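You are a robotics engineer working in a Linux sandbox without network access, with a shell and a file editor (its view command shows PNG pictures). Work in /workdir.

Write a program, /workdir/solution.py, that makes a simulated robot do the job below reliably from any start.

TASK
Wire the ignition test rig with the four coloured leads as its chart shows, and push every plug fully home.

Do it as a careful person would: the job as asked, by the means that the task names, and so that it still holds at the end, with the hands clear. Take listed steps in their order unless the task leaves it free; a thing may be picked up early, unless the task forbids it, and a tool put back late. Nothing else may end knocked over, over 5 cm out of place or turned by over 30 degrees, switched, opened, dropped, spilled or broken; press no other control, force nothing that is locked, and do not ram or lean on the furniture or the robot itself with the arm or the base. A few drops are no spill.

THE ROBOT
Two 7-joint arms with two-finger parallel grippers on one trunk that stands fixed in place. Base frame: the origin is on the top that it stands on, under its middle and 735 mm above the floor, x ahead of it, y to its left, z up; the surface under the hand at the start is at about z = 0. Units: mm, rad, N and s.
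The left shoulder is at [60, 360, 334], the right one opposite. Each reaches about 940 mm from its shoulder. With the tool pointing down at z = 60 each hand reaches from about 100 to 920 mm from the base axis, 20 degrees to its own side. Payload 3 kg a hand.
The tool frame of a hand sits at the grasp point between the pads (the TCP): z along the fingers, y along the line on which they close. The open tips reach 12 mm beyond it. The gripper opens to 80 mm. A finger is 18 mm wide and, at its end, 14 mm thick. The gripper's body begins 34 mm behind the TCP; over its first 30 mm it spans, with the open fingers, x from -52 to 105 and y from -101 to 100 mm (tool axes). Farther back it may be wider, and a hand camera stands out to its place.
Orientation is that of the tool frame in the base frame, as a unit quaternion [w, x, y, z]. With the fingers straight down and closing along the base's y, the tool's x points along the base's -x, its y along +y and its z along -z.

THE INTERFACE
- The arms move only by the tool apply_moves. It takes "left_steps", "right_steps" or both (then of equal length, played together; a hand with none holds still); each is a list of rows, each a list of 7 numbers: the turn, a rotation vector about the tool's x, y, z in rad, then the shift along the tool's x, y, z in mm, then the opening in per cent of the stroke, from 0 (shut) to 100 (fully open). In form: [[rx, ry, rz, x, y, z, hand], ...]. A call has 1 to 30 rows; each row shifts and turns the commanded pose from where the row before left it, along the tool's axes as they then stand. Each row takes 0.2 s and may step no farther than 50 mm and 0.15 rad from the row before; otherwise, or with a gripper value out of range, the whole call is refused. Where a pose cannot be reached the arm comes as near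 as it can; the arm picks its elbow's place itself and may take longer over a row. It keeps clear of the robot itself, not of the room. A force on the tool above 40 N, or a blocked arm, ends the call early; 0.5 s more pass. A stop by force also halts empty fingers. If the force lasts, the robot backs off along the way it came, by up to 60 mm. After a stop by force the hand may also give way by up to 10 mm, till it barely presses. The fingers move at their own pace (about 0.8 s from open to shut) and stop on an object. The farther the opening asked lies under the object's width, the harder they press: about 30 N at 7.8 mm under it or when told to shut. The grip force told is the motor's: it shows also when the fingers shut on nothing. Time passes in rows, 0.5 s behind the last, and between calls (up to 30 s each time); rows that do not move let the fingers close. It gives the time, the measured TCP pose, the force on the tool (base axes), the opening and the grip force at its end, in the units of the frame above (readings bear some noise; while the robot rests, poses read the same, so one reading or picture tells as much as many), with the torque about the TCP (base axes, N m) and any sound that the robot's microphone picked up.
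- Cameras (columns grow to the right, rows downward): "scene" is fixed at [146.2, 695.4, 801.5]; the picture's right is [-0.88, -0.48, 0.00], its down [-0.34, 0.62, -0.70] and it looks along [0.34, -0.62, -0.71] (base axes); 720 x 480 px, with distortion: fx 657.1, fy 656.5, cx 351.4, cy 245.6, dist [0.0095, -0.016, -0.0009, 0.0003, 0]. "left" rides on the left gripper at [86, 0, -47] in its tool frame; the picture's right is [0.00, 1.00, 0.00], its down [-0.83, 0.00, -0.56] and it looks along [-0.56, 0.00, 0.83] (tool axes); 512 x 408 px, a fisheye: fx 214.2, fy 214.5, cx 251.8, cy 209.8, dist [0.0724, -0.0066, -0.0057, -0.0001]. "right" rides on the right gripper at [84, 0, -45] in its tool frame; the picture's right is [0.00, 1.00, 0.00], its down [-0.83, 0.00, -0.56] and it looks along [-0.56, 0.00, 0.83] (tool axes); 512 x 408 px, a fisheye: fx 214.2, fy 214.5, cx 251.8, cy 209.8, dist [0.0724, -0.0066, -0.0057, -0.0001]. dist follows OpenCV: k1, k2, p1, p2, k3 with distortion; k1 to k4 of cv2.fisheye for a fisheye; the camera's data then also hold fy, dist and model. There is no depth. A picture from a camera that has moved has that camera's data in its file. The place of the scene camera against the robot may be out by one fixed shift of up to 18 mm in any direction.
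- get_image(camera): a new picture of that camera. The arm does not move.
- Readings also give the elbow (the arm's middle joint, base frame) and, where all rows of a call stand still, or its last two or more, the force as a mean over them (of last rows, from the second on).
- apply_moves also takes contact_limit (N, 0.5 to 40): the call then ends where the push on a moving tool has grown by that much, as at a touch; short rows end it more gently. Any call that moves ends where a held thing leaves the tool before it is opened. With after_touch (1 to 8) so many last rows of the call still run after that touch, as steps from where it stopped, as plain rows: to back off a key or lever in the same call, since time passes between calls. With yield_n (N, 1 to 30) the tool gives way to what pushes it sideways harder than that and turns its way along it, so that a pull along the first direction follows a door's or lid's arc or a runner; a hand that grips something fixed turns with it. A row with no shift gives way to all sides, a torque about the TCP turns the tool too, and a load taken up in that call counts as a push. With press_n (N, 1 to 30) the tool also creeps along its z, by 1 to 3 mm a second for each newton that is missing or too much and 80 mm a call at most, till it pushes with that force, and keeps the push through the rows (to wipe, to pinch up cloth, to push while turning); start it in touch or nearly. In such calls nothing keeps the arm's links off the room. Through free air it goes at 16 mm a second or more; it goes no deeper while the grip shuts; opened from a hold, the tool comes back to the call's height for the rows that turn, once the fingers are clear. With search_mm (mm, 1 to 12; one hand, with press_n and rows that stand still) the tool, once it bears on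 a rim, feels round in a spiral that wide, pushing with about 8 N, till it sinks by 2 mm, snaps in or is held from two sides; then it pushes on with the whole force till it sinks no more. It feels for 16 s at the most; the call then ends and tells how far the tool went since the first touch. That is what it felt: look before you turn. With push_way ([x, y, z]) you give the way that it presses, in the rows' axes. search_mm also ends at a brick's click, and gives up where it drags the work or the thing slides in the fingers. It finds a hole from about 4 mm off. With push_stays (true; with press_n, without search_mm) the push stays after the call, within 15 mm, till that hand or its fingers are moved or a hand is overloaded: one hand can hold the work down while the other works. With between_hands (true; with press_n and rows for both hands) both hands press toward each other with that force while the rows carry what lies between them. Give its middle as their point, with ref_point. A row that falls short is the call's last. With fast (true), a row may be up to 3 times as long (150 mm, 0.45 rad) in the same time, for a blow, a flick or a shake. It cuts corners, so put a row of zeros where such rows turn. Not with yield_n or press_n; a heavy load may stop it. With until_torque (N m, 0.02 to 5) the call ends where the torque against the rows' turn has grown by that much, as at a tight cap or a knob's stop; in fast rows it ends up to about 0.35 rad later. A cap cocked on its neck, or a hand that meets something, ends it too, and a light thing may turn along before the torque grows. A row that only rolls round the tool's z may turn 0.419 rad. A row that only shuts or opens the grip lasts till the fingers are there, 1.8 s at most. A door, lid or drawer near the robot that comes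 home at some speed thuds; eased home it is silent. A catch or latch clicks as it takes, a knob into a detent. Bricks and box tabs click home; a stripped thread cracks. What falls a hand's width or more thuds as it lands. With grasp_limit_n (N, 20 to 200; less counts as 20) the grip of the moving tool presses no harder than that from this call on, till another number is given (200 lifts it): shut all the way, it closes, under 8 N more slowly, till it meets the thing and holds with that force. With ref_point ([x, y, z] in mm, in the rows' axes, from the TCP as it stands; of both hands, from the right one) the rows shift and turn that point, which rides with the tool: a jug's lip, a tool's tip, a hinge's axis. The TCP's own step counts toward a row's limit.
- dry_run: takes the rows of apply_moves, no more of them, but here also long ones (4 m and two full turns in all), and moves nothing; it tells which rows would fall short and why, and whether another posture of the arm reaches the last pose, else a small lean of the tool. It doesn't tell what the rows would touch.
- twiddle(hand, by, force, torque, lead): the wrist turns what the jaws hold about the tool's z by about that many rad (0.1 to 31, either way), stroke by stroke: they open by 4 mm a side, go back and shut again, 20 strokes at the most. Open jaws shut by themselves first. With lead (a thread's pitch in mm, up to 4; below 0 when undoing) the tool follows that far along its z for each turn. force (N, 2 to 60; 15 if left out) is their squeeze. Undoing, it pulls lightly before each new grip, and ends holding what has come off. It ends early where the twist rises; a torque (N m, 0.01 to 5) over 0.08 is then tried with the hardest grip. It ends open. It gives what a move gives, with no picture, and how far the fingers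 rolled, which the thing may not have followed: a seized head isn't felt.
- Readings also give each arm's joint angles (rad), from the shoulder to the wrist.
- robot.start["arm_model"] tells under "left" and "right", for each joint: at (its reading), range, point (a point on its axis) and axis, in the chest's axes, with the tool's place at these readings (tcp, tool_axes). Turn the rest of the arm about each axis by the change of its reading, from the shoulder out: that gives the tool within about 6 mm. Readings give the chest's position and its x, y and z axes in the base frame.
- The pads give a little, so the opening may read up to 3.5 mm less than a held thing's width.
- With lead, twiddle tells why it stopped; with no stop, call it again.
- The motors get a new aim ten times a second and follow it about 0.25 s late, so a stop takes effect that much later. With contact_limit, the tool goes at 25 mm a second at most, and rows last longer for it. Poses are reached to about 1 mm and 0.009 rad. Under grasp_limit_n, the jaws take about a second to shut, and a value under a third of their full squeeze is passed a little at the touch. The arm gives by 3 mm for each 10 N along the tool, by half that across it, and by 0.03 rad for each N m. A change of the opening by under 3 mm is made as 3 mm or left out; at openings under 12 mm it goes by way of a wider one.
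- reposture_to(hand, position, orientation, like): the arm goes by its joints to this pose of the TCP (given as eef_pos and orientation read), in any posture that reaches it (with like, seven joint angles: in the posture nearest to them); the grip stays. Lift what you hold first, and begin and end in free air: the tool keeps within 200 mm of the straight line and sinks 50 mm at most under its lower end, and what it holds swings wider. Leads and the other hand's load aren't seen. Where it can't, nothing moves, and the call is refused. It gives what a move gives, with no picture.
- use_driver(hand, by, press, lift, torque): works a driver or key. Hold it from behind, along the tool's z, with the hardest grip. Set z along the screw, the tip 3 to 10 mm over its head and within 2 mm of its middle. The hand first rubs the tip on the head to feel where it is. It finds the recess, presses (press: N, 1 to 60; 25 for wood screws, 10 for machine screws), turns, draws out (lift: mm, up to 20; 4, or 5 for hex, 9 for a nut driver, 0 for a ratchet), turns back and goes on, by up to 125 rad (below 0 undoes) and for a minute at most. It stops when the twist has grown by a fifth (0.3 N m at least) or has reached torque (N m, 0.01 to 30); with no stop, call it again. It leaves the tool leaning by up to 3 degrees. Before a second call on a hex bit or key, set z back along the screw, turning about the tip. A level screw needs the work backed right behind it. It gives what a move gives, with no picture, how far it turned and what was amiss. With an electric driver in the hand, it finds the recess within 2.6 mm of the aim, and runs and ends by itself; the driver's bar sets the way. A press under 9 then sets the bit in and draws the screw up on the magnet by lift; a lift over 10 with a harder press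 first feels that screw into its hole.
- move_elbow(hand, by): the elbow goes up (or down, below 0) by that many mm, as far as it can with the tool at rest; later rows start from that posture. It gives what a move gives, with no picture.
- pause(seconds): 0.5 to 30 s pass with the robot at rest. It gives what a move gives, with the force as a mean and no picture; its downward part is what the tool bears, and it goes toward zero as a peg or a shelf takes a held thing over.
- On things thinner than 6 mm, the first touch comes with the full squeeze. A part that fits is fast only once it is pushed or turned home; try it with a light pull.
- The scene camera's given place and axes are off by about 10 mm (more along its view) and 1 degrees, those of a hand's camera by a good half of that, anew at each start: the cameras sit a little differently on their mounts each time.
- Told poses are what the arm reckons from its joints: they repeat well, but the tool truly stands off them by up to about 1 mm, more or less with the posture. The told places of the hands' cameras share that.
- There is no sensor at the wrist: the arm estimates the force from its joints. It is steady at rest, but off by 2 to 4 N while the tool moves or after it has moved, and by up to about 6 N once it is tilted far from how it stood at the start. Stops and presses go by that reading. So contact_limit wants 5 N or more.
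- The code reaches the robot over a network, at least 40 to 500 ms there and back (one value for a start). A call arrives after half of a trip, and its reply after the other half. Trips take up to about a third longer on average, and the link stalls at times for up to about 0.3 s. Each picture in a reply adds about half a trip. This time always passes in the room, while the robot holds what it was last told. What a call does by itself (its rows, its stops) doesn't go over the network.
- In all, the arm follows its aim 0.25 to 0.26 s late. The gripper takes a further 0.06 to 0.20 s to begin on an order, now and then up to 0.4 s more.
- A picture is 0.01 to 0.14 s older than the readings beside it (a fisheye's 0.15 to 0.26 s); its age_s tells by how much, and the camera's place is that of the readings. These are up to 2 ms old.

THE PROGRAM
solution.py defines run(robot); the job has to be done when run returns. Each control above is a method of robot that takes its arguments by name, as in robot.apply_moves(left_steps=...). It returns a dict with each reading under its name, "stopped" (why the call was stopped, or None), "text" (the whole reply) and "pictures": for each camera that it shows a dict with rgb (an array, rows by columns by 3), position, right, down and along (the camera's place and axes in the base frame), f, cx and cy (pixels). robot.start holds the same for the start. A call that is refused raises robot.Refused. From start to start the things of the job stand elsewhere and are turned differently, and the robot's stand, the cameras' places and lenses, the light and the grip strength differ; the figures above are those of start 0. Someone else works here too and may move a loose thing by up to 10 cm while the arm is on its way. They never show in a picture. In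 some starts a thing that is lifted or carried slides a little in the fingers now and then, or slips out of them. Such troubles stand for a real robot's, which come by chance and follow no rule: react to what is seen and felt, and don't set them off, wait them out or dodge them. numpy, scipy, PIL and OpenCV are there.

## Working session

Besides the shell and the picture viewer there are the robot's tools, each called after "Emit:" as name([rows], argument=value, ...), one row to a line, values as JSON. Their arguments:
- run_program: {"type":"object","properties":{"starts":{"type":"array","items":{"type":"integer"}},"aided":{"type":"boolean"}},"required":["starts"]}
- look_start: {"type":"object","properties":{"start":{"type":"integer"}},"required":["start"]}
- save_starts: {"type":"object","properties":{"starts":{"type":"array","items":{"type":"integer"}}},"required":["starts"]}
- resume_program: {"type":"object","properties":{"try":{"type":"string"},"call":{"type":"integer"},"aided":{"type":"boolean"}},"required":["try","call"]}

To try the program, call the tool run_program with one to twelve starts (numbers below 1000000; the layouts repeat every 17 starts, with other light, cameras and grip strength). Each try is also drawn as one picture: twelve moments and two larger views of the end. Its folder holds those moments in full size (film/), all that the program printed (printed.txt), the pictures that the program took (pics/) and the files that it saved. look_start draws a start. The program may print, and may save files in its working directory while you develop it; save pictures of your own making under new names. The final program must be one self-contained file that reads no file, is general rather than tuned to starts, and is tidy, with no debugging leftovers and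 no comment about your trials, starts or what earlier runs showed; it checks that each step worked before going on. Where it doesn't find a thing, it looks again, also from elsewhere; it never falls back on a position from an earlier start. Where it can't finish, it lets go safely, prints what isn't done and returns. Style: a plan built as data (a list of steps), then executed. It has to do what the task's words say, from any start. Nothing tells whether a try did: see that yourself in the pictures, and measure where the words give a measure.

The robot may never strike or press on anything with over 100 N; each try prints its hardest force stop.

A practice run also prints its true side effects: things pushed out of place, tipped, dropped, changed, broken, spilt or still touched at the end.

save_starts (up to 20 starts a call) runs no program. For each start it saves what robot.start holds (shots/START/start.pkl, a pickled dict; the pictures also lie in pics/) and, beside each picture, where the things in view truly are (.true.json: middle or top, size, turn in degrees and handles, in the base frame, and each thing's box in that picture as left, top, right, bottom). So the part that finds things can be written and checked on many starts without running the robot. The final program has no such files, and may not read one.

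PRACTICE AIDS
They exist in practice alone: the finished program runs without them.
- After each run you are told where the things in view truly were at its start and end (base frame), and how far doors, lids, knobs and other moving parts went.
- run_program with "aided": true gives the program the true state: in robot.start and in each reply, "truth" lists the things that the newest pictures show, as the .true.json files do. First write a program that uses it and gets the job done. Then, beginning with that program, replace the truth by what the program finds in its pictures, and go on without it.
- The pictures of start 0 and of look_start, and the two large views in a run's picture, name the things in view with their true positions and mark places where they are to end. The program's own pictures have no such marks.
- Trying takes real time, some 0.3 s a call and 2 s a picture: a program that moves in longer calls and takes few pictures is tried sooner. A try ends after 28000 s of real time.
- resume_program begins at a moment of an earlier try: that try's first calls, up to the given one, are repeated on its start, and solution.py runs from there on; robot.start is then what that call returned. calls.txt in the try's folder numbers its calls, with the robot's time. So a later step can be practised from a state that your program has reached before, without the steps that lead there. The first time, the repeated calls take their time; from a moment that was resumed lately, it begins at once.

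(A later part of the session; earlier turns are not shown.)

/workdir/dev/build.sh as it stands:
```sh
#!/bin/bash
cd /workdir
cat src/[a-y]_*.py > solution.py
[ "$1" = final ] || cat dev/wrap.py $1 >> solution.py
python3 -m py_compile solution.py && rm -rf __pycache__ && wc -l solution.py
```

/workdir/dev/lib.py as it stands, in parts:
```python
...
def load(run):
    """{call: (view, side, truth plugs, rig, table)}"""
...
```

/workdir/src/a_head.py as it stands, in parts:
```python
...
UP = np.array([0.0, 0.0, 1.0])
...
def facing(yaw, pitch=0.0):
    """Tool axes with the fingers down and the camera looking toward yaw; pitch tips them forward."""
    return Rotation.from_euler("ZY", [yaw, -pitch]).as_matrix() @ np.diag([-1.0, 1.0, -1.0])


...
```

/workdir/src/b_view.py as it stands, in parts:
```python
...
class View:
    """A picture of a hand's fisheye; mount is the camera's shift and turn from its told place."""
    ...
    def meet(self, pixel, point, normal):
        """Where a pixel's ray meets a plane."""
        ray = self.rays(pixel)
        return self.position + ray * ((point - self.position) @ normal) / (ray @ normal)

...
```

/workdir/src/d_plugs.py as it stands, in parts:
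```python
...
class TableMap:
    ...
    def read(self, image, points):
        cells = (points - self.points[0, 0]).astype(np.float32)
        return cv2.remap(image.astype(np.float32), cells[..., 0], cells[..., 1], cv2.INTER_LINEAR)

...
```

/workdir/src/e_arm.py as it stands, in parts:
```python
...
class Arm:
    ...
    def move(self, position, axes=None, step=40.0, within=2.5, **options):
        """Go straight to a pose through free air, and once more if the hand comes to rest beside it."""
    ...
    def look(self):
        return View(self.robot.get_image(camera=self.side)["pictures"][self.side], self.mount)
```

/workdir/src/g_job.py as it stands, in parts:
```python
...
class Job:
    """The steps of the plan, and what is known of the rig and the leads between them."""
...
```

```bash
cd /workdir && grep -l "leant\|hardest press" runs/*/log.txt; head -c 600 runs/010_start6/calls.txt; echo; sed -n '168,170p' runs/010_start6/calls.txt | cut -c1-300; python3 - <<'E'
import pickle,numpy as np
for s in range(17):
    try: d=pickle.load(open(f'shots/{s}/start.pkl','rb'))
    except Exception as e: continue
    print(s,d['left_eef_pos'],d['right_eef_pos'],np.round(d['right_joint angles'],2),d['right_elbow'])
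print(d['arm_model']['right'])
E
python3 dev/show.py "010_start6:1-20" "(0,0,512,408)" 0.75
```

```text
runs/010_start6/log.txt
1 2.7 s apply_moves
2 5.8 s apply_moves
3 9.9 s apply_moves
4 10.3 s get_image
5 13.4 s apply_moves
6 13.8 s get_image
7 16.4 s apply_moves
8 16.8 s get_image
9 20.5 s apply_moves
10 20.9 s get_image
11 23.6 s apply_moves
12 24.0 s get_image
13 26.2 s apply_moves
14 26.6 s get_image
15 33.9 s apply_moves
16 38.4 s apply_moves
17 42.5 s apply_moves
18 42.9 s get_image
19 45.9 s apply_moves
20 46.3 s get_image
21 49.1 s apply_moves
22 49.5 s get_image
23 53.1 s apply_moves
24 53.6 s get_image
25 56.3 s apply_moves
26 56.7 s get_image
27 59.0 s apply_moves
28 59.3 s get_image
29 62.3 s apply_move
168 361.0 s apply_moves
169 362.5 s apply_moves
170 366.2 s apply_moves
0 [581.6, 368.5, 307.5] [597.1, -212.4, 238.6] [ 0.17  0.14  0.1   2.15 -0.02  0.85  0.28] [182.0, -331.0, 635.8]
1 [540.3, 288.5, 278.9] [571.7, -151.0, 284.7] [ 0.3   0.06  0.09  2.12 -0.01  0.96  0.39] [155.8, -323.1, 644.0]
2 [507.3, 266.2, 290.4] [631.1, -164.6, 286.0] [ 0.25  0.21  0.09  1.92 -0.02  1.01  0.34] [200.0, -317.1, 626.2]
3 [630.4, 232.1, 239.2] [611.9, -259.0, 293.6] [ 0.1   0.08  0.08  2.07 -0.01  0.99  0.19] [165.0, -343.0, 643.0]
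4 [486.6, 301.6, 263.6] [611.0, -196.3, 300.8] [ 0.21  0.11  0.09  2.01 -0.01  1.02  0.3 ] [172.9, -329.0, 639.1]
5 [599.0, 238.5, 287.1] [565.4, -314.2, 270.4] [ 0.05 -0.04  0.04  2.29  0.    0.89  0.09] [128.2, -352.9, 653.0]
6 [542.5, 270.6, 263.3] [529.3, -140.3, 331.1] [ 0.34 -0.08  0.1   2.17  0.01  1.06  0.43] [109.9, -334.1, 655.9]
7 [589.2, 322.8, 242.9] [519.8, -176.8, 250.1] [ 0.28 -0.05  0.1   2.36  0.    0.83  0.38] [120.9, -334.1, 653.8]
8 [550.7, 302.6, 334.6] [653.5, -163.5, 332.2] [ 0.25  0.23  0.08  1.76 -0.02  1.15  0.33] [206.9, -316.0, 622.0]
9 [569.3, 325.2, 292.9] [601.1, -197.9, 306.5] [ 0.21  0.08  0.08  2.04 -0.01  1.02  0.3 ] [161.9, -330.9, 642.9]
10 [557.1, 375.5, 260.4] [580.2, -183.5, 293.0] [ 0.24  0.04  0.09  2.12 -0.    0.98  0.33] [152.0, -330.0, 646.1]
11 [644.5, 194.5, 303.4] [483.7, -365.4, 301.0] [-0.04 -0.34  0.03  2.52  0.01  0.96 -0.02] [33.9, -356.2, 660.3]
12 [630.8, 130.1, 338.3] [498.0, -353.3, 238.6] [-0.01 -0.19  0.03  2.55  0.01  0.78  0.01] [80.8, -357.9, 660.0]
13 [565.5, 391.6, 237.1] [525.3, -126.9, 342.0] [ 0.36 -0.09  0.1   2.15  0.01  1.08  0.46] [107.0, -332.9, 656.0]
14 [466.0, 136.0, 255.4] [507.0, -294.8, 243.1] [ 0.07 -0.16  0.08  2.5   0.02  0.8   0.13] [90.0, -352.0, 658.8]
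15 [563.1, 265.8, 322.0] [510.7, -139.1, 236.0] [ 0.37 -0.01  0.08  2.35  0.    0.8   0.46] [132.0, -323.9, 651.1]
16 [481.8, 294.4, 301.0] [610.8, -163.9, 271.5] [ 0.25  0.17  0.1   2.01 -0.02  0.96  0.36] [189.0, -318.9, 631.0]
{'at': [0.24574, 0.17157, 0.10001, 2.01219, -0.02059, 0.95888, 0.35675], 'range': [[-2.86234, 2.86234], [-1.72788, 1.72788], [-2.86234, 2.86234], [0.10472, 3.03687], [-2.86234, 2.86234], [-0.57596, 3.12414], [-3.64774, 2.07694]], 'point': [[60.0, -360.0, 0.0], [60.0, -360.0, 0.0], [112.3, -346.9, 311.4], [188.8, -319.2, 297.4], [528.3, -194.6, 144.3], [528.3, -194.6, 144.3], [610.8, -163.9, 37.3]], 'axis': [[0.0, 0.0, 1.0], [-0.2434, 0.9699, 0.0], [0.1656, 0.0415, 0.9853], [-0.3376, 0.9411, 0.0171], [0.7671, 0.2856, -0.5745], [-0.3488, 0.9372, 0.0001], [0.0, 0.0001, -1.0]], 'slides': [False, False, False, False, False, False, False], 'tcp': [610.8, -163.9, -62.7], 'tool_axes': [[-1.0, 0.0005, 0.0], [0.0005, 1.0, 0.0001], [0.0, 0.0001, -1.0]]}
['6:4', '6:6', '6:8', '6:10', '6:12', '6:14', '6:18', '6:20']
```

View /workdir/runs/010_start6/film.png

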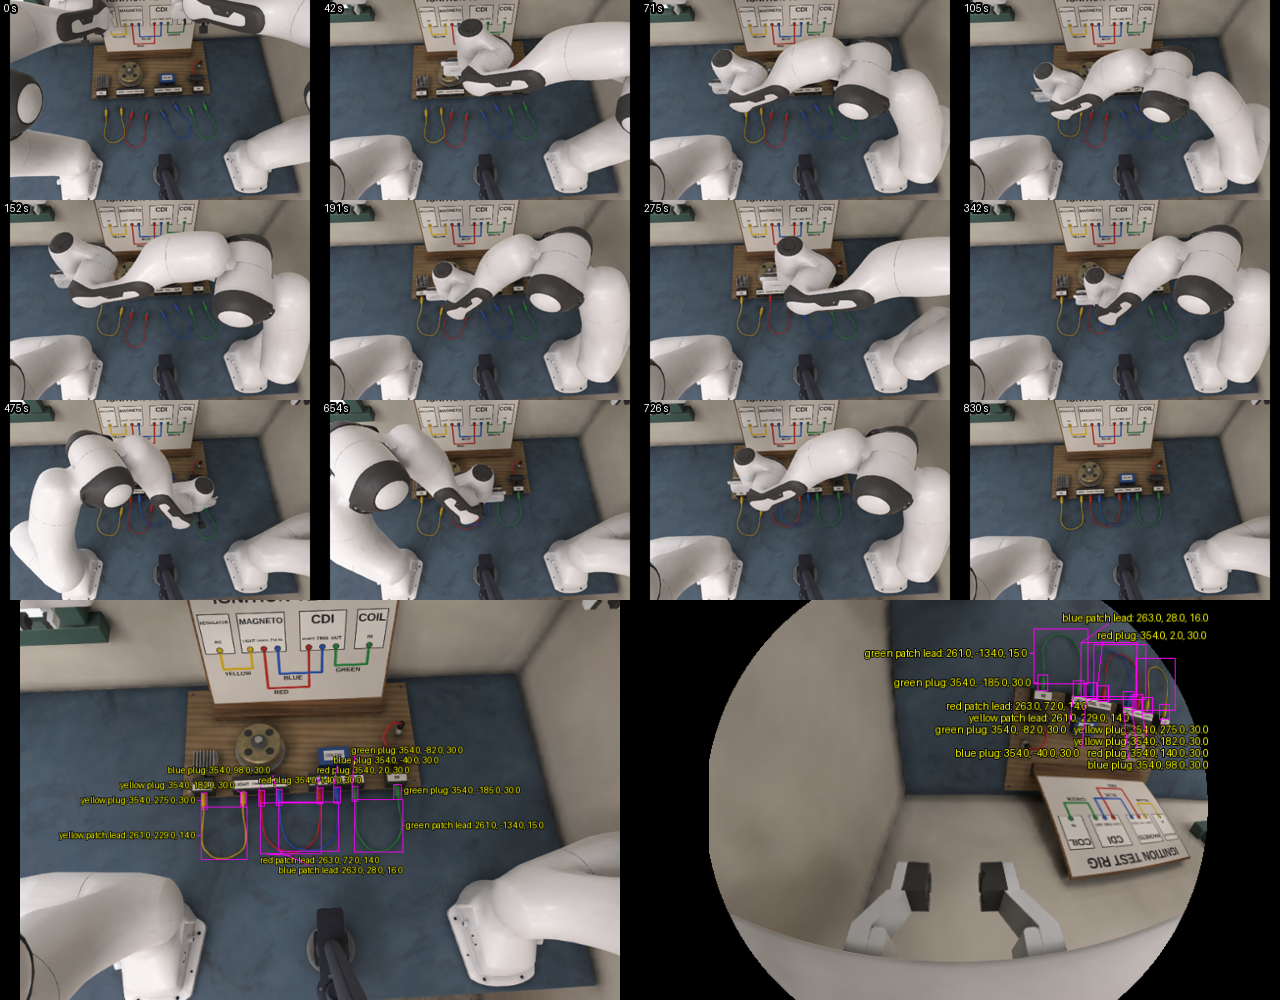

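```bash
cd /workdir && cat > dev/fk.py <<'E'
import pickle,numpy as np
from scipy.spatial.transform import Rotation as R
M=pickle.load(open('/workdir/shots/0/start.pkl','rb'))['arm_model']
def fk(side,q):
    m=M[side]; P=np.array(m['point']+[m['tcp']],float); A=np.array(m['axis'],float); T=np.array(m['tool_axes'],float).T
    for i in range(7):
        r=R.from_rotvec(A[i]/np.linalg.norm(A[i])*(q[i]-m['at'][i])).as_matrix()
        P[i+1:]=P[i]+(P[i+1:]-P[i])@r.T; A[i+1:]=A[i+1:]@r.T; T=r@T
    return P+[0,0,333.9],T
E
python3 - <<'E'
import sys; sys.path.insert(0,'dev')
from fk import *
import cv2,json,glob,re
np.set_printoptions(precision=0,suppress=True)
P,T=fk('right',[0.5,-0.7,-0.3,2.3,-0.2,1.5,0.2]); print(P)
d=pickle.load(open('shots/6/start.pkl','rb')); c=d['pictures']['scene']; print({k:v for k,v in c.items() if k!='rgb'})
def hit(px,z=0):
    r=np.array(c['right'])*(px[0]-c['cx'])/c['f']+np.array(c['down'])*(px[1]-c['cy'])/c['f']+np.array(c['along']); p=np.array(c['position']); return p+r*(z-p[2])/r[2]
for px in ((525-20,672-600),(620-20,922-600),(100-20,720-600),(330-20,960-600)): print(hit(np.array(px)*1.2))
# all right-arm postures in the logs
E=[]
for f in glob.glob('runs/0[01][019]_start*/log.txt'):
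    for l in open(f):
        m=re.search(r'apply (\w) \((.*?)\) F.* j \[(.*?)\]',l)
        if m: 
            q=np.array(m[3].split(),float); E.append((m[1],q,f,l[:60]))
for side in ('right','left'):
    S=[(fk(side,q)[0],q,f,l) for s,q,f,l in E if s==side[0]]
    sg=1 if side=='left' else -1
    S.sort(key=lambda t:-max(sg*t[0][2:4,1]))
    for P,q,f,l in S[:6]: print(side,P[2],P[3],np.array2string(q,precision=1),f[5:16],l)
    Q=np.array([t[1] for t in S]); print(np.array2string(Q.min(0),precision=1),np.array2string(Q.max(0),precision=1))
E
```

```text
[[  60. -360.  334.]
 [  60. -360.  334.]
 [-119. -458.  576.]
 [ -54. -450.  626.]
 [ 323. -359.  688.]
 [ 323. -359.  688.]
 [ 410. -335.  583.]
 [ 412. -335.  483.]]
{'position': array([ -50.,   48., 1006.]), 'right': array([-0., -1.,  0.]), 'down': array([-1.,  0., -0.]), 'along': array([ 0., -0., -1.]), 'f': 529.6, 'cx': 351.4, 'cy': 245.6, 'fy': 529.1, 'dist': array([ 0., -0., -0.,  0.,  0.]), 'model': 'radial', 'age_s': 0.083}
[ 704. -573.    0.]
[  29. -637.   -0.]
[602. 581.   0.]
[-22.  10.   0.]
right [-119. -458.  576.] [ -54. -450.  626.] [ 0.5 -0.7 -0.3  2.3 -0.2  1.5  0.2] 010_start6/ [168 361s]      apply r (415.80, -335.60, 480.30) F (-0.30, 
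right [-119. -458.  576.] [ -54. -450.  626.] [ 0.5 -0.7 -0.3  2.3 -0.2  1.5  0.2] 010_start6/ [169 362s]      apply r (415.70, -335.50, 480.30) F (-0.30, 
right [-104. -430.  595.] [ -34. -435.  638.] [ 0.4 -0.6 -0.4  2.1 -0.2  1.6  0.1] 010_start6/ [172 373s]      apply r (429.40, -399.90, 519.70) F (-1.00, 
right [-104. -430.  595.] [ -34. -435.  638.] [ 0.4 -0.6 -0.4  2.1 -0.2  1.6  0.1] 011_start14 [33 62s]      apply r (430.00, -400.40, 520.60) F (1.70, -0.
right [-104. -430.  595.] [ -34. -435.  638.] [ 0.4 -0.6 -0.4  2.1 -0.2  1.6  0.1] 011_start14 [347 627s]      apply r (428.50, -399.60, 520.10) F (0.30, 1
right [ -11. -420.  636.] [  37. -358.  660.] [ 0.7 -0.3  0.2  2.6  0.1  0.8  0.8] 011_start14 [192 352s]      apply r (323.70, -48.10, 230.90) F (0.90, -0
[-0.1 -0.7 -0.4  1.3 -1.3  0.1 -0.1] [1.2 1.  0.8 2.7 0.2 1.6 2.1]
left [-104.  430.  595.] [-34. 435. 638.] [ 0.4 -0.6 -0.4  2.1 -0.2  1.6  0.1] 011_start15 [332 629s]      apply l (429.50, 400.10, 520.90) F (-0.10, -
left [-110.  413.  595.] [-41. 417. 639.] [ 0.3 -0.6 -0.3  2.1 -0.1  1.6  0. ] 011_start13 [346 612s]      apply l (429.50, 399.20, 521.50) F (0.10, -1
left [-110.  413.  595.] [-41. 417. 639.] [ 0.3 -0.6 -0.3  2.1 -0.1  1.6  0. ] 011_start14 [351 642s]      apply l (429.90, 400.30, 520.20) F (1.80, -1
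left [-115.  395.  595.] [-46. 406. 639.] [ 0.2 -0.6 -0.3  2.1 -0.1  1.6  0. ] 011_start14 [154 279s]      apply l (429.30, 400.60, 520.00) F (0.70, -0
left [-115.  395.  595.] [-46. 398. 640.] [ 0.2 -0.6 -0.2  2.1 -0.1  1.6  0. ] 011_start14 [1 3s]      apply l (429.90, 400.20, 520.00) F (1.00, -0.20,
left [-115.  395.  595.] [-46. 398. 640.] [ 0.2 -0.6 -0.2  2.1 -0.1  1.6  0. ] 011_start14 [16 34s]      apply l (429.10, 401.20, 519.40) F (1.30, -0.3
[-0.4 -0.6 -0.4  1.4 -1.3  0.2 -0.2] [1.2 1.  0.8 2.7 0.2 1.6 2.1]
```

```bash
cd /workdir && cat > dev/x2.py <<'E'
def _run(robot):
    job = Job(robot)
    for side in ('left', 'right'):
        arm = job.arms[side]
        arm.move(np.array([480.0, arm.sign * 330.0, 500.0]), facing(0.0, 0.0))
        arm.move(np.array([520.0, arm.sign * 330.0, 600.0]), facing(0.0, 0.9))
        arm.look()
    arm.move(np.array([500.0, -250.0, 560.0]), facing(-0.9, 0.8)); arm.look()
    arm.move(np.array([500.0, -250.0, 500.0]), facing(0.0, 0.0)); arm.look()
E
dev/build.sh dev/x2.py
```

```text
1142 solution.py
```

Emit:
run_program(starts=[6], aided=true)

```text
start 6: the program ran to its end; ended at 19 s after 10 calls; force stops 0; side effects: none; picture: runs/012_start6/film.png
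truly, at the start (base frame, mm): yellow patch lead middle [203.0, 219.0, 3.0]; yellow plug middle [297.0, 258.0, 6.0], turned -88.0 degrees; yellow plug middle [299.0, 186.0, 6.0], turned -88.0 degrees; red patch lead middle [180.0, 124.0, 3.0]; red plug middle [281.0, 138.0, 6.0], turned -103.0 degrees; red plug middle [264.0, 68.0, 6.0], turned -103.0 degrees; blue patch lead middle [205.0, -88.0, 3.0]; blue plug middle [271.0, -11.0, 6.0], turned -61.0 degrees; blue plug middle [306.0, -75.0, 6.0], turned -61.0 degrees; green patch lead middle [200.0, -202.0, 3.0]; green plug middle [284.0, -144.0, 6.0], turned -76.0 degrees; green plug middle [301.0, -214.0, 6.0], turned -76.0 degrees
truly, at the end (base frame, mm): yellow patch lead middle [203.0, 219.0, 3.0]; yellow plug middle [297.0, 258.0, 6.0], turned -88.0 degrees; yellow plug middle [299.0, 186.0, 6.0], turned -88.0 degrees; red patch lead middle [180.0, 124.0, 3.0]; red plug middle [281.0, 138.0, 6.0], turned -103.0 degrees; red plug middle [264.0, 68.0, 6.0], turned -103.0 degrees; blue patch lead middle [205.0, -88.0, 3.0]; blue plug middle [271.0, -11.0, 6.0], turned -61.0 degrees; blue plug middle [306.0, -75.0, 6.0], turned -61.0 degrees; green patch lead middle [200.0, -202.0, 3.0]; green plug middle [284.0, -144.0, 6.0], turned -76.0 degrees; green plug middle [301.0, -214.0, 6.0], turned -76.0 degrees
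```

```bash
cd /workdir && python3 dev/show.py "012_start6:1-20" "(0,0,512,408)" 1.5; python3 - <<'E'
from PIL import Image
a=Image.open('/workdir/pics/m.png'); print(a.size)
E
```

```text
['6:3', '6:6', '6:8', '6:10']
(1536, 1224)
```

View /workdir/pics/m.png

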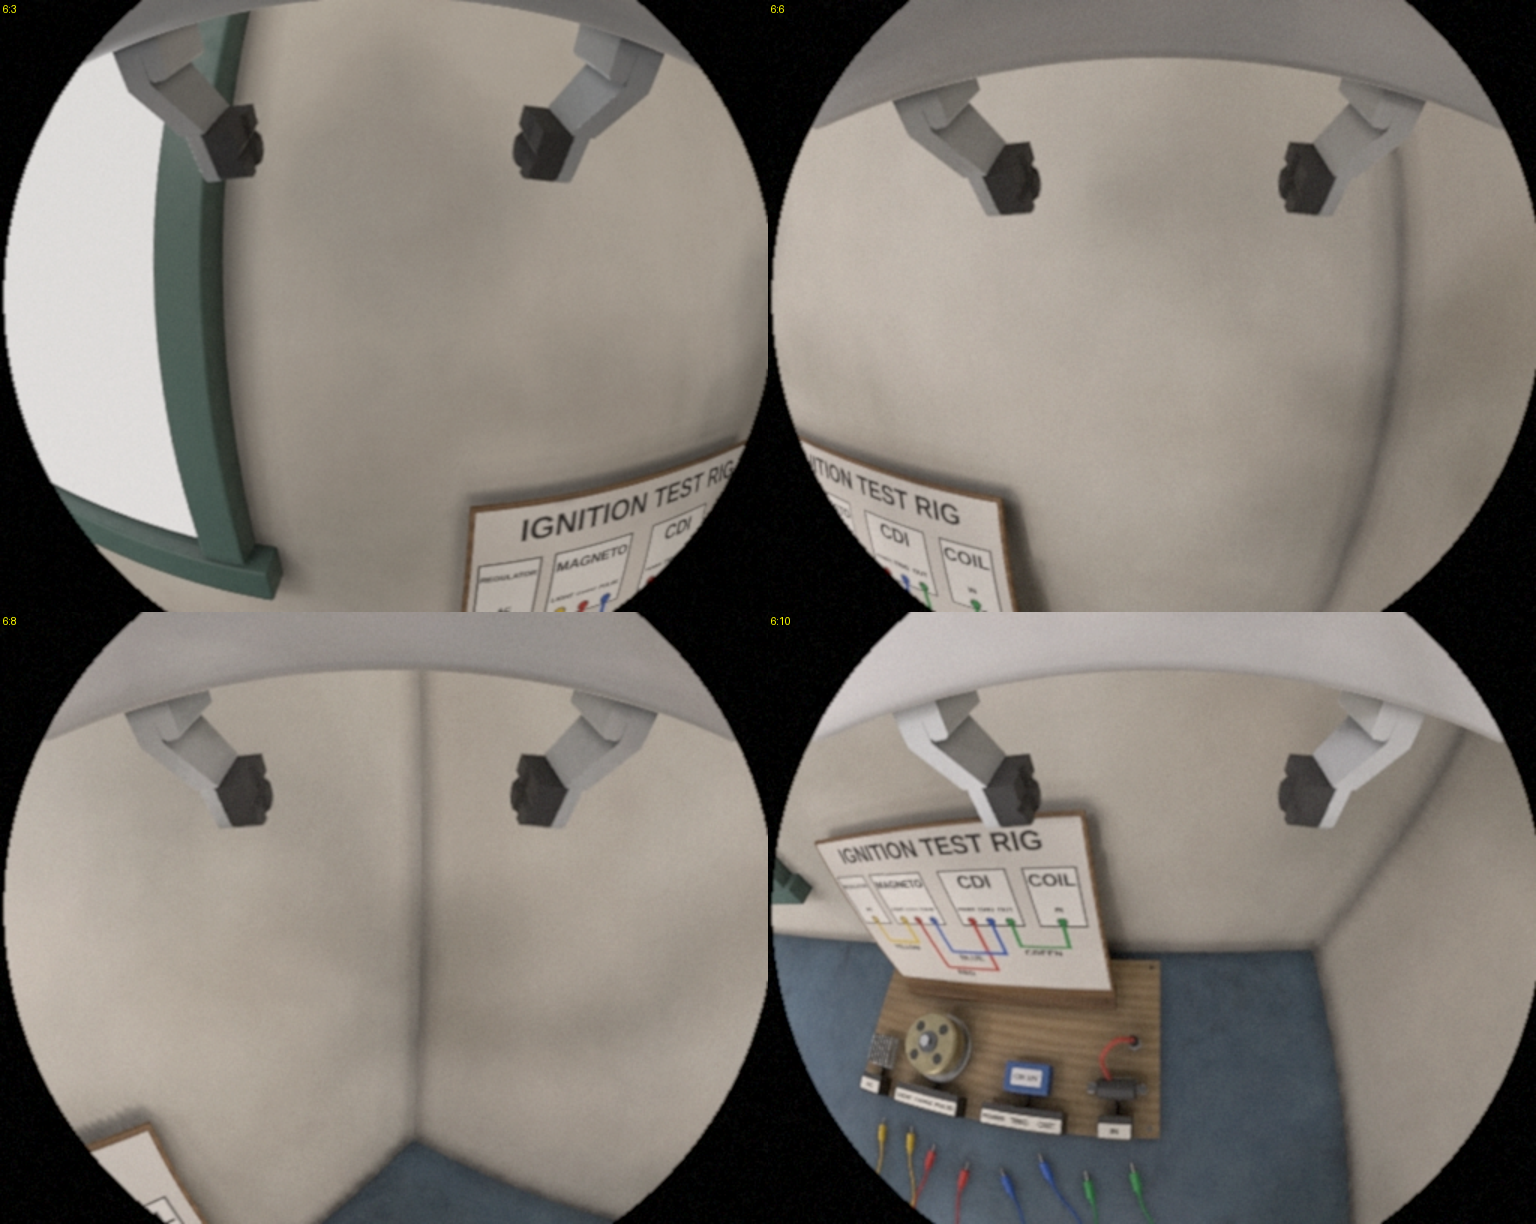

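```bash
cd /workdir && python3 - <<'E'
exec(open('dev/lib.py').read())
f=_files('012_start6')[10]; d=json.load(open(f[:-4]+'.json')); d['rgb']=np.array(Image.open(f).convert('RGB')); v=View(d)
for px in ((1318,948),(1352,1200),(800,937)):
    p=np.array([511-(px[0]-768)/1.5,407-(px[1]-612)/1.5]); print(v.meet(p,np.zeros(3),UP))
p=np.array([511-(1085-768)/1.5,407-(815-612)/1.5]); print(v.meet(p,np.array([660,0,0.]),np.array([1.,0,0])))
E
grep -h "apply" runs/010_start11/log.txt | awk '{print}' | grep -E " l \(" | sed -n '1,3p' | cut -c1-200
awk '/> wire 4/{c++} c>=1' runs/010_start11/log.txt | grep -v "   fit" | awk '/> line_up/{f=1} f' | head -90 | cut -c1-230
```

```text
[ 687.57 -573.79    0.  ]
[ 218.03 -561.86    0.  ]
[683.86 799.79   0.  ]
[ 660.   -178.14  346.8 ]
[1 3s]      apply l (430.30, 400.60, 520.50) F (0.20, -1.70, -1.80) w 80.10 j [ 0.1 -0.6 -0.1  2.1 -0.1  1.6 -0. ] 
[3 10s]      apply l (360.40, -39.40, 230.50) F (1.10, -0.30, 0.50) w 80.10 j [ 0.3 -0.   0.6  2.4  0.   0.8  0.9] 
[5 13s]      apply l (397.00, -126.50, 110.30) F (0.10, -1.10, -0.20) w 80.10 j [ 0.7  0.5  0.3  2.1 -1.1  0.6  1.9] 
[391 877s] > line_up 4
[391 877s] > carry [356.94 -97.62  43.57]
[392 882s]      apply l (354.10, -57.80, 64.50) F (1.10, -0.80, -1.70) w 10.90 j [ 0.7  0.4  0.2  2.3 -0.2  0.4  0.9] 
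[393 885s]      apply l (356.30, -98.10, 64.00) F (1.30, 1.00, 0.20) w 10.90 j [ 0.8  0.5  0.2  2.2 -0.2  0.5  1.1] 
[394 887s]      apply l (357.00, -97.70, 44.40) F (1.20, 0.30, 0.90) w 10.90 j [ 0.8  0.5  0.1  2.2 -0.2  0.4  1.1] 
[395 887s]    picture left y[404,175,29]-1/92 y[404,82,30]0/90 r[404,40,30]0/91 r[362,-98,36]0/90 b[404,-2,30]1/90 b[404,-140,30]0/90 g[404,-182,30]0/91 g[404,-285,30]0/90
[395 887s] > find_held View red
[395 887s] < find_held <r [355.4 -97.8  38. ] -0.3 -4.2>
[396 889s]      apply l (365.50, -98.40, 37.50) F (-0.30, 1.60, 0.00) w 10.90 j [ 0.8  0.5  0.1  2.2 -0.2  0.4  1.1] 
[397 889s]    picture left y[404,175,29]-1/92 y[404,82,30]0/90 r[404,40,30]0/91 r[371,-99,29]0/90 b[404,-2,30]1/90 b[404,-140,30]0/90 g[404,-182,30]0/91 g[404,-285,30]0/90
[397 889s] > find_held View red
[397 889s] < find_held <r [364.  -98.6  31.1] -0.3 -4.5>
[397 889s] < line_up ([414.2  -98.14  30.  ], [387.76 -97.77  37.14])
[397 889s] held [[  2.47  -0.16   6.87] [-26.44  -0.36   7.14]] [[-1.   0.  -0.5] [-1.   0.   1.5]]
[398 892s]      apply l (382.80, -97.70, 37.40) F (0.00, 0.60, -0.20) w 10.90 j [ 0.8  0.6  0.1  2.2 -0.2  0.4  1.1] 
[399 894s]      apply l (384.40, -98.10, 37.50) F (-0.10, 0.70, -0.30) w 10.90 j [ 0.8  0.6  0.1  2.2 -0.2  0.4  1.1] 
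[400 896s]      apply l (385.50, -98.00, 38.00) F (-16.20, 4.50, 7.00) w 10.90 j [ 0.8  0.6  0.1  2.1 -0.2  0.4  1.1] 
[401 898s]      apply l (388.10, -97.80, 38.20) F (2.00, -0.30, 1.90) w 10.90 j [ 0.8  0.6  0.1  2.1 -0.2  0.4  1.1] 
[402 904s]      apply l (393.90, -98.30, 38.30) F (0.80, 0.20, 1.10) w 10.90 j [ 0.8  0.6  0.1  2.1 -0.2  0.5  1.1] STOP stopped in row 5 (left hand): it sank and bears again, or is held from two sides; the commanded pose is now t
[402 904s]      TEXT the left tool went since the first touch: [3.9, -0.4, 0.1]
[402 904s] > press [402.76 -97.77  37.14] [-0.3  1.6  0. ] 21.00 0.00
[403 906s]      apply l (393.90, -98.30, 38.30) F (-8.10, 2.20, 5.30) w 10.90 j [ 0.8  0.6  0.1  2.1 -0.2  0.5  1.1] 
[404 908s]      apply l (394.40, -98.30, 38.30) F (-15.40, 3.90, 9.10) w 10.90 j [ 0.8  0.6  0.1  2.1 -0.2  0.5  1.1] 
[405 910s]      apply l (394.50, -98.10, 37.90) F (-18.90, 4.60, 11.70) w 10.90 j [ 0.8  0.6  0.1  2.1 -0.2  0.5  1.1] 
[406 911s]      apply l (394.50, -98.10, 37.90) F (-18.90, 4.50, 11.60) w 10.90 j [ 0.8  0.6  0.1  2.1 -0.2  0.5  1.1] 
[407 912s]      apply l (394.60, -98.00, 37.80) F (-20.60, 2.60, 13.70) w 10.90 j [ 0.8  0.6  0.1  2.1 -0.2  0.5  1. ] 
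[408 914s]      apply l (394.60, -98.00, 37.80) F (-20.60, 2.70, 13.50) w 10.90 j [ 0.8  0.6  0.1  2.1 -0.2  0.5  1. ] 
[409 916s]      apply l (394.60, -98.00, 37.70) F (-21.30, 3.50, 16.00) w 10.90 j [ 0.8  0.6  0.1  2.1 -0.2  0.5  1. ] 
[410 917s]      apply l (394.70, -98.00, 37.70) F (-21.30, 3.40, 15.90) w 10.90 j [ 0.8  0.6  0.1  2.1 -0.2  0.5  1. ] 
[411 919s]      apply l (394.70, -98.00, 37.60) F (-21.10, 3.40, 15.80) w 10.90 j [ 0.8  0.6  0.1  2.1 -0.2  0.5  1. ] 
[412 921s]      apply l (394.70, -98.00, 37.60) F (-2.20, -0.90, 1.00) w 10.90 j [ 0.8  0.6  0.1  2.1 -0.2  0.5  1. ] 
[412 921s] ! wire the pin sticks in POWER
[412 921s] > let_go
[413 924s]      apply l (354.50, -98.40, 36.80) F (2.50, -0.50, -0.40) w 10.90 j [ 0.8  0.5  0.1  2.2 -0.2  0.4  1.1] 
[414 927s]      apply l (353.60, -97.70, 14.90) F (1.00, -1.60, 1.50) w 10.90 j [ 0.9  0.6  0.1  2.2 -0.2  0.4  1.1] STOP stopped in row 9 (left hand): the force on the tool changed by as much as was asked; the commanded pose now 
[415 929s]      apply l (353.70, -97.80, 14.90) F (1.00, -1.70, 1.40) w 23.90 j [ 0.9  0.6  0.1  2.2 -0.2  0.4  1.1] 
[416 932s]      apply l (353.80, -97.60, 63.60) F (0.10, 0.10, -1.20) w 23.90 j [ 0.8  0.5  0.2  2.2 -0.1  0.5  1.1] 
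[416 932s] > make_plan
[416 932s] > survey
[417 940s]      apply l (354.70, -98.00, 230.60) F (-0.40, -0.20, -0.90) w 23.90 j [ 0.8  0.1  0.2  2.2 -0.   0.8  1. ] 
[418 942s]      apply l (385.10, -75.20, 230.60) F (-1.20, -1.10, -0.90) w 23.90 j [ 0.7  0.1  0.2  2.2 -0.   0.8  0.9] 
[419 942s]    picture left y[404,175,29]-1/92 y[404,82,30]0/90 r[404,40,30]0/90 r[360,-98,6]-27/90 b[404,-2,30]1/90 b[404,-140,30]0/90 g[404,-182,30]0/90 g[404,-285,30]0/90
[419 942s] lying {4:<r [356.8 -98.    6. ] -27.0 0.0>} {0, 1, 2, 3, 5, 6, 7} {0, 1, 2, 3, 5, 6, 7}
[419 942s] < make_plan ((wire, 4), (inspect))
[419 942s] > wire 4
[419 942s] > take 4 [414.2  -98.06  30.  ]
[419 942s] > survey
[419 942s] lying {4:<r [356.8 -98.    6. ] -27.0 0.0>} {0, 1, 2, 3, 5, 6, 7} {0, 1, 2, 3, 5, 6, 7}
[420 945s]      apply l (412.50, -98.30, 110.90) F (1.70, -0.10, 0.10) w 21.10 j [ 0.8  0.4  0.2  2.1 -0.1  0.6  1. ] 
[421 945s]    picture left y[404,175,29]-1/92 y[404,82,30]0/90 r[404,40,30]0/90 r[360,-98,6]-27/90 b[404,-2,30]1/90 b[404,-140,30]0/90 g[404,-182,30]0/90 g[404,-285,30]0/90
[421 945s] > grasp 4 <r [355.7 -97.    6. ] -26.8 0.0>
[422 948s]      apply l (355.60, -96.40, 100.40) F (2.30, -0.20, 0.30) w 21.10 j [ 0.7  0.4  0.3  2.2 -0.2  0.5  0.7] 
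[423 951s]      apply l (355.70, -95.90, 52.30) F (-0.70, -0.70, 0.70) w 21.10 j [ 0.8  0.5  0.2  2.2 -0.2  0.4  0.7] 
[424 951s]    picture left y[404,175,29]-1/92 y[404,82,30]0/90 r[404,40,30]0/90 r[360,-98,6]-27/90 b[404,-2,30]1/90 b[404,-140,30]0/90 g[404,-182,30]0/90 g[404,-285,30]0/90
[424 951s] > close_on [354.8  -96.31   6.06] -0.47 14.00
[425 954s]      apply l (355.80, -95.90, 23.20) F (0.90, -0.60, 1.10) w 21.10 j [ 0.8  0.6  0.2  2.2 -0.3  0.4  0.7] 
[426 957s]      apply l (355.70, -95.90, 14.60) F (1.00, 0.10, 1.60) w 21.10 j [ 0.8  0.6  0.2  2.2 -0.3  0.4  0.7] 
[427 959s]      apply l (355.80, -95.90, 14.70) F (1.00, 0.00, 1.80) w 10.90 j [ 0.8  0.6  0.2  2.2 -0.3  0.4  0.7] 
[428 959s]    picture left y[404,175,29]-1/92 y[404,82,30]0/90 r[404,40,30]0/90 r[360,-98,6]-27/90 b[404,-2,30]1/90 b[404,-140,30]0/90 g[404,-182,30]0/90 g[404,-285,30]0/90
[428 959s] > find_held View red
[428 959s] < find_held <r [354.7 -95.7   8. ] -27.0 -4.1>
[428 959s] held [[ -1.5   -0.34   8.7 ] [-30.5   -0.38   8.69]] [[ 2.57  0.   -1.98] [ 2.64  0.    0.11]]
[428 959s] > line_up 4
[428 959s] > carry [361.69 -97.66  38.69]
[429 963s]      apply l (355.30, -95.70, 64.30) F (1.30, 0.60, -1.30) w 10.90 j [ 0.8  0.5  0.2  2.2 -0.2  0.5  0.7] 
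[430 965s]      apply l (363.00, -97.50, 64.40) F (-0.20, 0.50, -0.30) w 10.90 j [ 0.8  0.5  0.1  2.2 -0.1  0.5  1.1] 
[431 967s]      apply l (362.50, -97.20, 39.20) F (1.80, -0.20, 0.90) w 10.90 j [ 0.9  0.5  0.1  2.2 -0.2  0.4  1.1] 
[432 967s]    picture left y[404,175,29]-1/92 y[404,82,30]0/90 r[404,40,30]0/90 r[367,-98,31]0/90 b[404,-2,30]1/90 b[404,-140,30]0/90 g[404,-182,30]0/90 g[404,-285,30]0/90
[432 967s] > find_held View red
[432 967s] < find_held <r [360.5 -97.5  33.2] -0.6 -4.3>
[432 967s] < line_up ([414.2  -98.03  30.  ], [384.65 -97.52  38.13])
[432 967s] held [[ -0.56  -0.31   8.03] [-29.55  -0.49   8.13]] [[ 2.57  0.   -1.98] [ 2.64  0.    0.11]]
[433 970s]      apply l (381.80, -96.90, 39.20) F (-0.60, -1.50, -0.90) w 10.90 j [ 0.8  0.6  0.1  2.2 -0.1  0.4  1.1] 
[434 971s]      apply l (380.60, -97.60, 37.80) F (0.50, -0.80, -0.60) w 10.90 j [ 0.8  0.6  0.1  2.2 -0.1  0.4  1.1] 
[435 974s]      apply l (386.30, -98.00, 37.90) F (-5.80, 1.50, 1.10) w 10.90 j [ 0.8  0.6  0.1  2.1 -0.1  0.4  1. ] 
[436 976s]      apply l (383.40, -97.60, 38.00) F (1.90, 0.30, -1.40) w 10.90 j [ 0.8  0.6  0.1  2.2 -0.1  0.4  1.1] 
[437 979s]      apply l (394.30, -97.40, 38.50) F (0.70, -1.90, -0.20) w 10.90 j [ 0.8  0.6  0.1  2.1 -0.1  0.5  1. ] STOP stopped in row 5 (left hand): it sank and bears again, or is held from two sides; the commanded pose is now
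[437 979s]      TEXT the left tool went since the first touch: [6.2, 0.3, 0.2]
[437 979s] > press [399.65 -97.53  38.13] [ 1.8 -0.2  0.9] 21.00 0.00
[438 981s]      apply l (394.30, -97.50, 38.50) F (-5.30, 0.50, 1.50) w 10.90 j [ 0.8  0.6  0.1  2.1 -0.1  0.5  1. ] 
[439 983s]      apply l (394.70, -97.50, 38.40) F (-12.90, 2.50, 5.50) w 10.90 j [ 0.8  0.6  0.1  2.1 -0.1  0.5  1. ] 
[440 985s]      apply l (395.10, -97.50, 38.80) F (-16.00, 2.60, 5.70) w 10.90 j [ 0.8  0.6  0.1  2.1 -0.1  0.5  1. ] 
[441 986s]      apply l (395.60, -97.70, 38.60) F (-18.10, 4.80, 6.50) w 10.90 j [ 0.8  0.6  0.1  2.1 -0.1  0.5  1. ] 
[442 988s]      apply l (395.60, -97.70, 38.50) F (-19.00, 3.70, 8.10) w 10.90 j [ 0.8  0.6  0.1  2.1 -0.1  0.5  1. ] 
[443 989s]      apply l (395.60, -97.70, 38.50) F (-18.90, 3.60, 8.00) w 10.90 j [ 0.8  0.6  0.1  2.1 -0.1  0.5  1. ] 
[444 991s]      apply l (395.70, -97.70, 38.40) F (-18.80, 3.60, 7.90) w 10.90 j [ 0.8  0.6  0.1  2.1 -0.1  0.5  1. ] 
[445 992s]      apply l (395.70, -97.60, 38.40) F (-18.90, 3.60, 7.80) w 10.90 j [ 0.8  0.6  0.1  2.1 -0.1  0.5  1. ] 
[446 994s]      apply l (395.70, -97.70, 38.40) F (-3.80, 1.30, 0.60) w 10.90 j [ 0.8  0.6  0.1  2.1 -0.1  0.5  1. ] 
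[447 997s]      apply l (395.70, -97.60, 38.30) F (0.40, -0.90, -0.80) w 23.90 j [ 0.8  0.6  0.1  2.1 -0.1  0.5  1. ] 
[447 997s] > press_shoulder [414.2  -98.03  30.  ] 4.00
```

```bash
cd /workdir && awk '/^\[38[4-9] |^\[39[01] /' runs/010_start11/log.txt | cut -c1-200; grep -h "^\[[0-9]* [0-9]*s\] held" runs/0{09,10,11}_start*/log.txt | awk 'NR%2==1' | sed -E 's/.*\]\] \[\[//; s/[][]//g' | awk '{printf "%.1f/%.1f/%.1f ", $1,$3,$6}'; echo; python3 dev/show.py "010_start11:380-397" "(136,40,376,240)" 1.3
```

```text
[384 863s]    picture left y[404,175,29]-1/92 y[404,82,30]0/90 r[404,40,30]0/91 r[359,-58,6]-12/90 b[404,-2,30]1/90 b[404,-140,30]0/90 g[404,-182,30]0/91 g[404,-285,30]0/90
[384 863s]     fit <r [356.8 -57.9   6. ] -12.0 0.0> (<r [355.3 -57.7   6. ] -12.2 0.0>, 1.00)
[384 863s] > grasp 4 <r [355.3 -57.7   6. ] -12.2 0.0>
[385 866s]      apply l (352.90, -57.50, 100.00) F (2.10, 0.40, 0.20) w 20.80 j [ 0.7  0.3  0.2  2.4 -0.1  0.5  0.9] 
[386 869s]      apply l (353.10, -57.90, 52.70) F (1.10, -0.70, 0.90) w 20.80 j [ 0.7  0.4  0.2  2.3 -0.2  0.4  0.9] 
[387 869s]    picture left y[404,175,29]-1/92 y[404,82,30]0/90 r[404,40,30]0/91 r[359,-58,6]-12/90 b[404,-2,30]1/90 b[404,-140,30]0/90 g[404,-182,30]0/91 g[404,-285,30]0/90
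[387 869s]     fit <r [355.3 -57.7   6. ] -12.2 0.0> (<r [356.3 -58.    6.1] -12.1 -0.5>, 0.98)
[387 869s] > close_on [354.81 -57.68   6.07] -0.21 14.00
[388 872s]      apply l (354.60, -57.70, 23.60) F (0.10, -0.10, 0.70) w 20.80 j [ 0.8  0.5  0.2  2.3 -0.2  0.3  0.9] 
[389 875s]      apply l (354.20, -58.20, 15.00) F (0.80, 0.00, 1.10) w 20.80 j [ 0.8  0.5  0.1  2.3 -0.2  0.3  0.9] 
[390 877s]      apply l (354.20, -58.20, 15.00) F (0.90, 0.00, 1.20) w 10.90 j [ 0.8  0.5  0.1  2.3 -0.2  0.3  0.9] 
[391 877s]    picture left y[404,175,29]-1/92 y[404,82,30]0/90 r[404,40,30]0/91 r[359,-59,6]-12/90 b[404,-2,30]1/90 b[404,-140,30]0/90 g[404,-182,30]0/91 g[404,-285,30]0/90
[391 877s] > find_held View red
[391 877s]     fit <r [355.7 -58.5   6. ] -12.1 0.0> (<r [354.9 -58.5   7.3] -12.0 -2.1>, 0.59)
[391 877s]     fit <r [355.7 -58.5   6. ] -12.1 -11.5> (<r [361.3 -60.    6.3] -12.2 -12.4>, 0.79)
[391 877s]     fit <r [355.7 -58.5   6. ] -12.1 11.5> (<r [355.1 -58.5   7.2] -12.0 -2.2>, 0.60)
[391 877s]     fit <r [355.7 -58.5   3. ] -12.1 0.0> (<r [355.1 -58.5   7.1] -12.0 -1.5>, 0.61)
[391 877s]     fit <r [355.7 -58.5   3. ] -12.1 -11.5> (<r [354.2 -58.3   7.9] -12.1 -3.4>, 0.60)
[391 877s]     fit <r [355.7 -58.5   3. ] -12.1 11.5> (<r [355.3 -58.6   7.1] -12.2 -2.5>, 0.61)
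[391 877s]     fit <r [349.8 -57.3   6. ] -12.1 0.0> (<r [353.2 -58.    8.6] -12.1 -4.1>, 0.61)
[391 877s]     fit <r [349.8 -57.3   6. ] -12.1 -11.5> (<r [352.2 -57.7   9.5] -12.3 -5.7>, 0.61)
[391 877s]     fit <r [349.8 -57.3   6. ] -12.1 11.5> (<r [358.6 -59.4   4.4] -12.1 2.7>, 0.54)
[391 877s]     fit <r [349.8 -57.3   3. ] -12.1 0.0> (<r [360.  -59.7   3.4] -12.1 4.1>, 0.53)
[391 877s]     fit <r [349.8 -57.3   3. ] -12.1 -11.5> (<r [351.9 -57.6   9.6] -12.2 -5.9>, 0.62)
[391 877s]     fit <r [349.8 -57.3   3. ] -12.1 11.5> (<r [368.5 -61.9  -4.1] -11.8 27.3>, 0.46)
[391 877s]     fit <r [361.5 -59.8   6. ] -12.1 0.0> (<r [355.7 -58.7   6.8] -12.0 -1.5>, 0.60)
[391 877s]     fit <r [361.5 -59.8   6. ] -12.1 -11.5> (<r [361.8 -60.1   5.9] -12.2 -12.0>, 0.80)
[391 877s]     fit <r [361.5 -59.8   6. ] -12.1 11.5> (<r [355.9 -58.8   6.6] -12.0 -1.5>, 0.62)
[391 877s]     fit <r [361.5 -59.8   3. ] -12.1 0.0> (<r [356.2 -58.8   6.4] -12.0 -1.2>, 0.62)
[391 877s]     fit <r [361.5 -59.8   3. ] -12.1 -11.5> (<r [363.1 -60.4   5. ] -12.2 -11.0>, 0.78)
[391 877s]     fit <r [361.5 -59.8   3. ] -12.1 11.5> (<r [360.2 -59.8   3.4] -11.8 3.8>, 0.58)
[391 877s] < find_held <r [361.8 -60.1   5.9] -12.2 -12.0>
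[391 877s] held [[ -6.88  -0.29   9.6 ] [-35.26  -0.42  13.57]] [[-1.   0.  -0.5] [-1.   0.   1.5]]
[391 877s] > line_up 4
[391 877s] > carry [356.94 -97.62  43.57]
1.6/-1.9/0.2 1.4/-2.2/0.0 2.7/-2.7/-0.2 1.8/-2.0/0.5 1.4/-1.9/0.5 4.7/-2.4/-0.1 3.5/-1.5/0.3 2.7/-1.8/0.2 3.0/-2.7/-0.5 1.7/-2.4/-0.5 3.6/-2.4/-0.1 4.4/-2.6/0.2 2.1/-2.1/-0.3 3.9/-3.0/0.3 1.2/-1.8/0.5 2.4/-2.0/0.2 3.8/-2.9/-0.3 1.6/-2.1/0.1 2.0/-2.4/-0.1 3.9/-2.9/-0.3 3.6/-2.4/0.1 2.4/-2.0/0.1 2.5/-1.9/0.1 2.2/-1.9/0.1 3.3/-2.4/0.8 2.5/-1.9/0.7 1.7/-1.6/0.4 2.6/-1.8/0.3 1.8/-1.6/0.5 2.0/-1.7/0.3 1.5/-1.5/0.5 4.5/-1.7/0.3 3.8/-1.7/0.3 3.8/-2.6/-0.2 3.9/-3.0/-0.8 3.3/-2.6/-0.4 4.1/-2.8/0.0 0.9/-1.6/0.9 2.8/-2.6/-0.0 1.3/-3.2/-0.4 2.2/-2.1/-0.2 3.3/-2.5/-0.4 1.6/-2.1/0.2 3.1/-3.1/-0.7 2.1/-2.2/-0.2 0.8/-1.6/0.7 4.1/-3.1/-0.4 3.3/-2.6/-0.3 2.8/-2.5/-0.1 3.7/-2.5/-0.5 4.3/-2.6/-0.3 3.0/-2.4/-0.3 3.4/-2.8/-0.5 3.8/-2.3/-0.1 3.0/-2.2/-0.0 2.5/-2.6/-0.0 2.8/-2.6/-0.1 3.3/-2.6/-0.3 2.3/-1.7/0.7 0.8/-1.7/0.7 2.0/-1.8/0.7 1.0/-1.8/-0.0 1.5/-1.6/0.5 3.9/-3.1/0.4 4.3/-3.4/0.7 3.0/-2.4/0.4 -1.0/-0.5/1.5 2.6/-2.0/0.1 3.4/-2.6/-0.1 1.9/-2.2/0.0 1.4/-2.3/0.1 1.9/-2.1/0.6 5.0/-2.5/-0.1 4.0/-2.7/-0.2 3.3/-2.6/-0.2 3.0/-2.4/-0.5 1.4/-1.8/0.2 4.2/-2.5/-0.5 2.8/-2.2/-0.6 4.0/-2.9/-1.0 3.3/-2.3/-0.3 2.2/-1.6/0.4 3.3/-1.9/-0.1 2.9/-2.0/-0.0 3.6/-2.2/-0.1 1.6/-2.1/0.3 2.7/-2.3/0.1 1.8/-1.7/0.5 1.9/-2.0/0.2 1.1/-1.5/1.0 2.0/-2.2/0.1 2.5/-3.0/0.9 1.7/-1.6/0.3 2.0/-1.9/0.4 1.2/-1.5/1.1 2.5/-1.8/0.8 1.5/-1.7/0.8 0.6/-0.8/1.5 2.2/-1.6/1.0 0.9/-1.4/0.7 0.9/-1.6/0.6 1.6/-1.4/0.3 2.8/-2.2/-0.1 3.1/-2.0/0.5 2.9/-2.4/-0.1 2.1/-1.4/0.5 2.3/-2.0/0.1 2.1/-1.6/0.5 1.5/-1.4/0.7 1.4/-1.5/0.7 2.4/-2.2/-0.0 3.2/-2.0/0.5 2.7/-1.9/0.5 1.9/-2.0/0.5 2.4/-2.1/0.6 1.9/-1.9/0.4 2.1/-1.5/0.6 3.3/-2.9/-0.2 2.3/-2.0/0.4 0.8/-1.7/0.4 3.2/-2.3/0.3 3.4/-1.9/0.6 2.9/-2.0/-0.2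 2.8/-1.9/-0.1 2.5/-2.2/-0.3 2.9/-2.0/-0.1 2.4/-1.6/0.3 3.0/-2.9/-0.1 3.2/-2.6/-0.0 3.4/-2.3/0.1 2.0/-2.2/0.3 2.1/-1.9/0.6 1.5/-2.2/0.8 3.9/-3.5/-0.7 2.3/-2.6/-0.1 2.4/-2.4/0.1 1.2/-2.1/0.0 2.1/-2.3/-0.1 2.5/-2.2/0.3 1.2/-2.0/0.6 1.7/-1.7/0.8 2.5/-2.1/0.2 3.4/-1.7/0.8 1.8/-1.8/0.8 
['11:382', '11:384', '11:387', '11:391', '11:395', '11:397']
```

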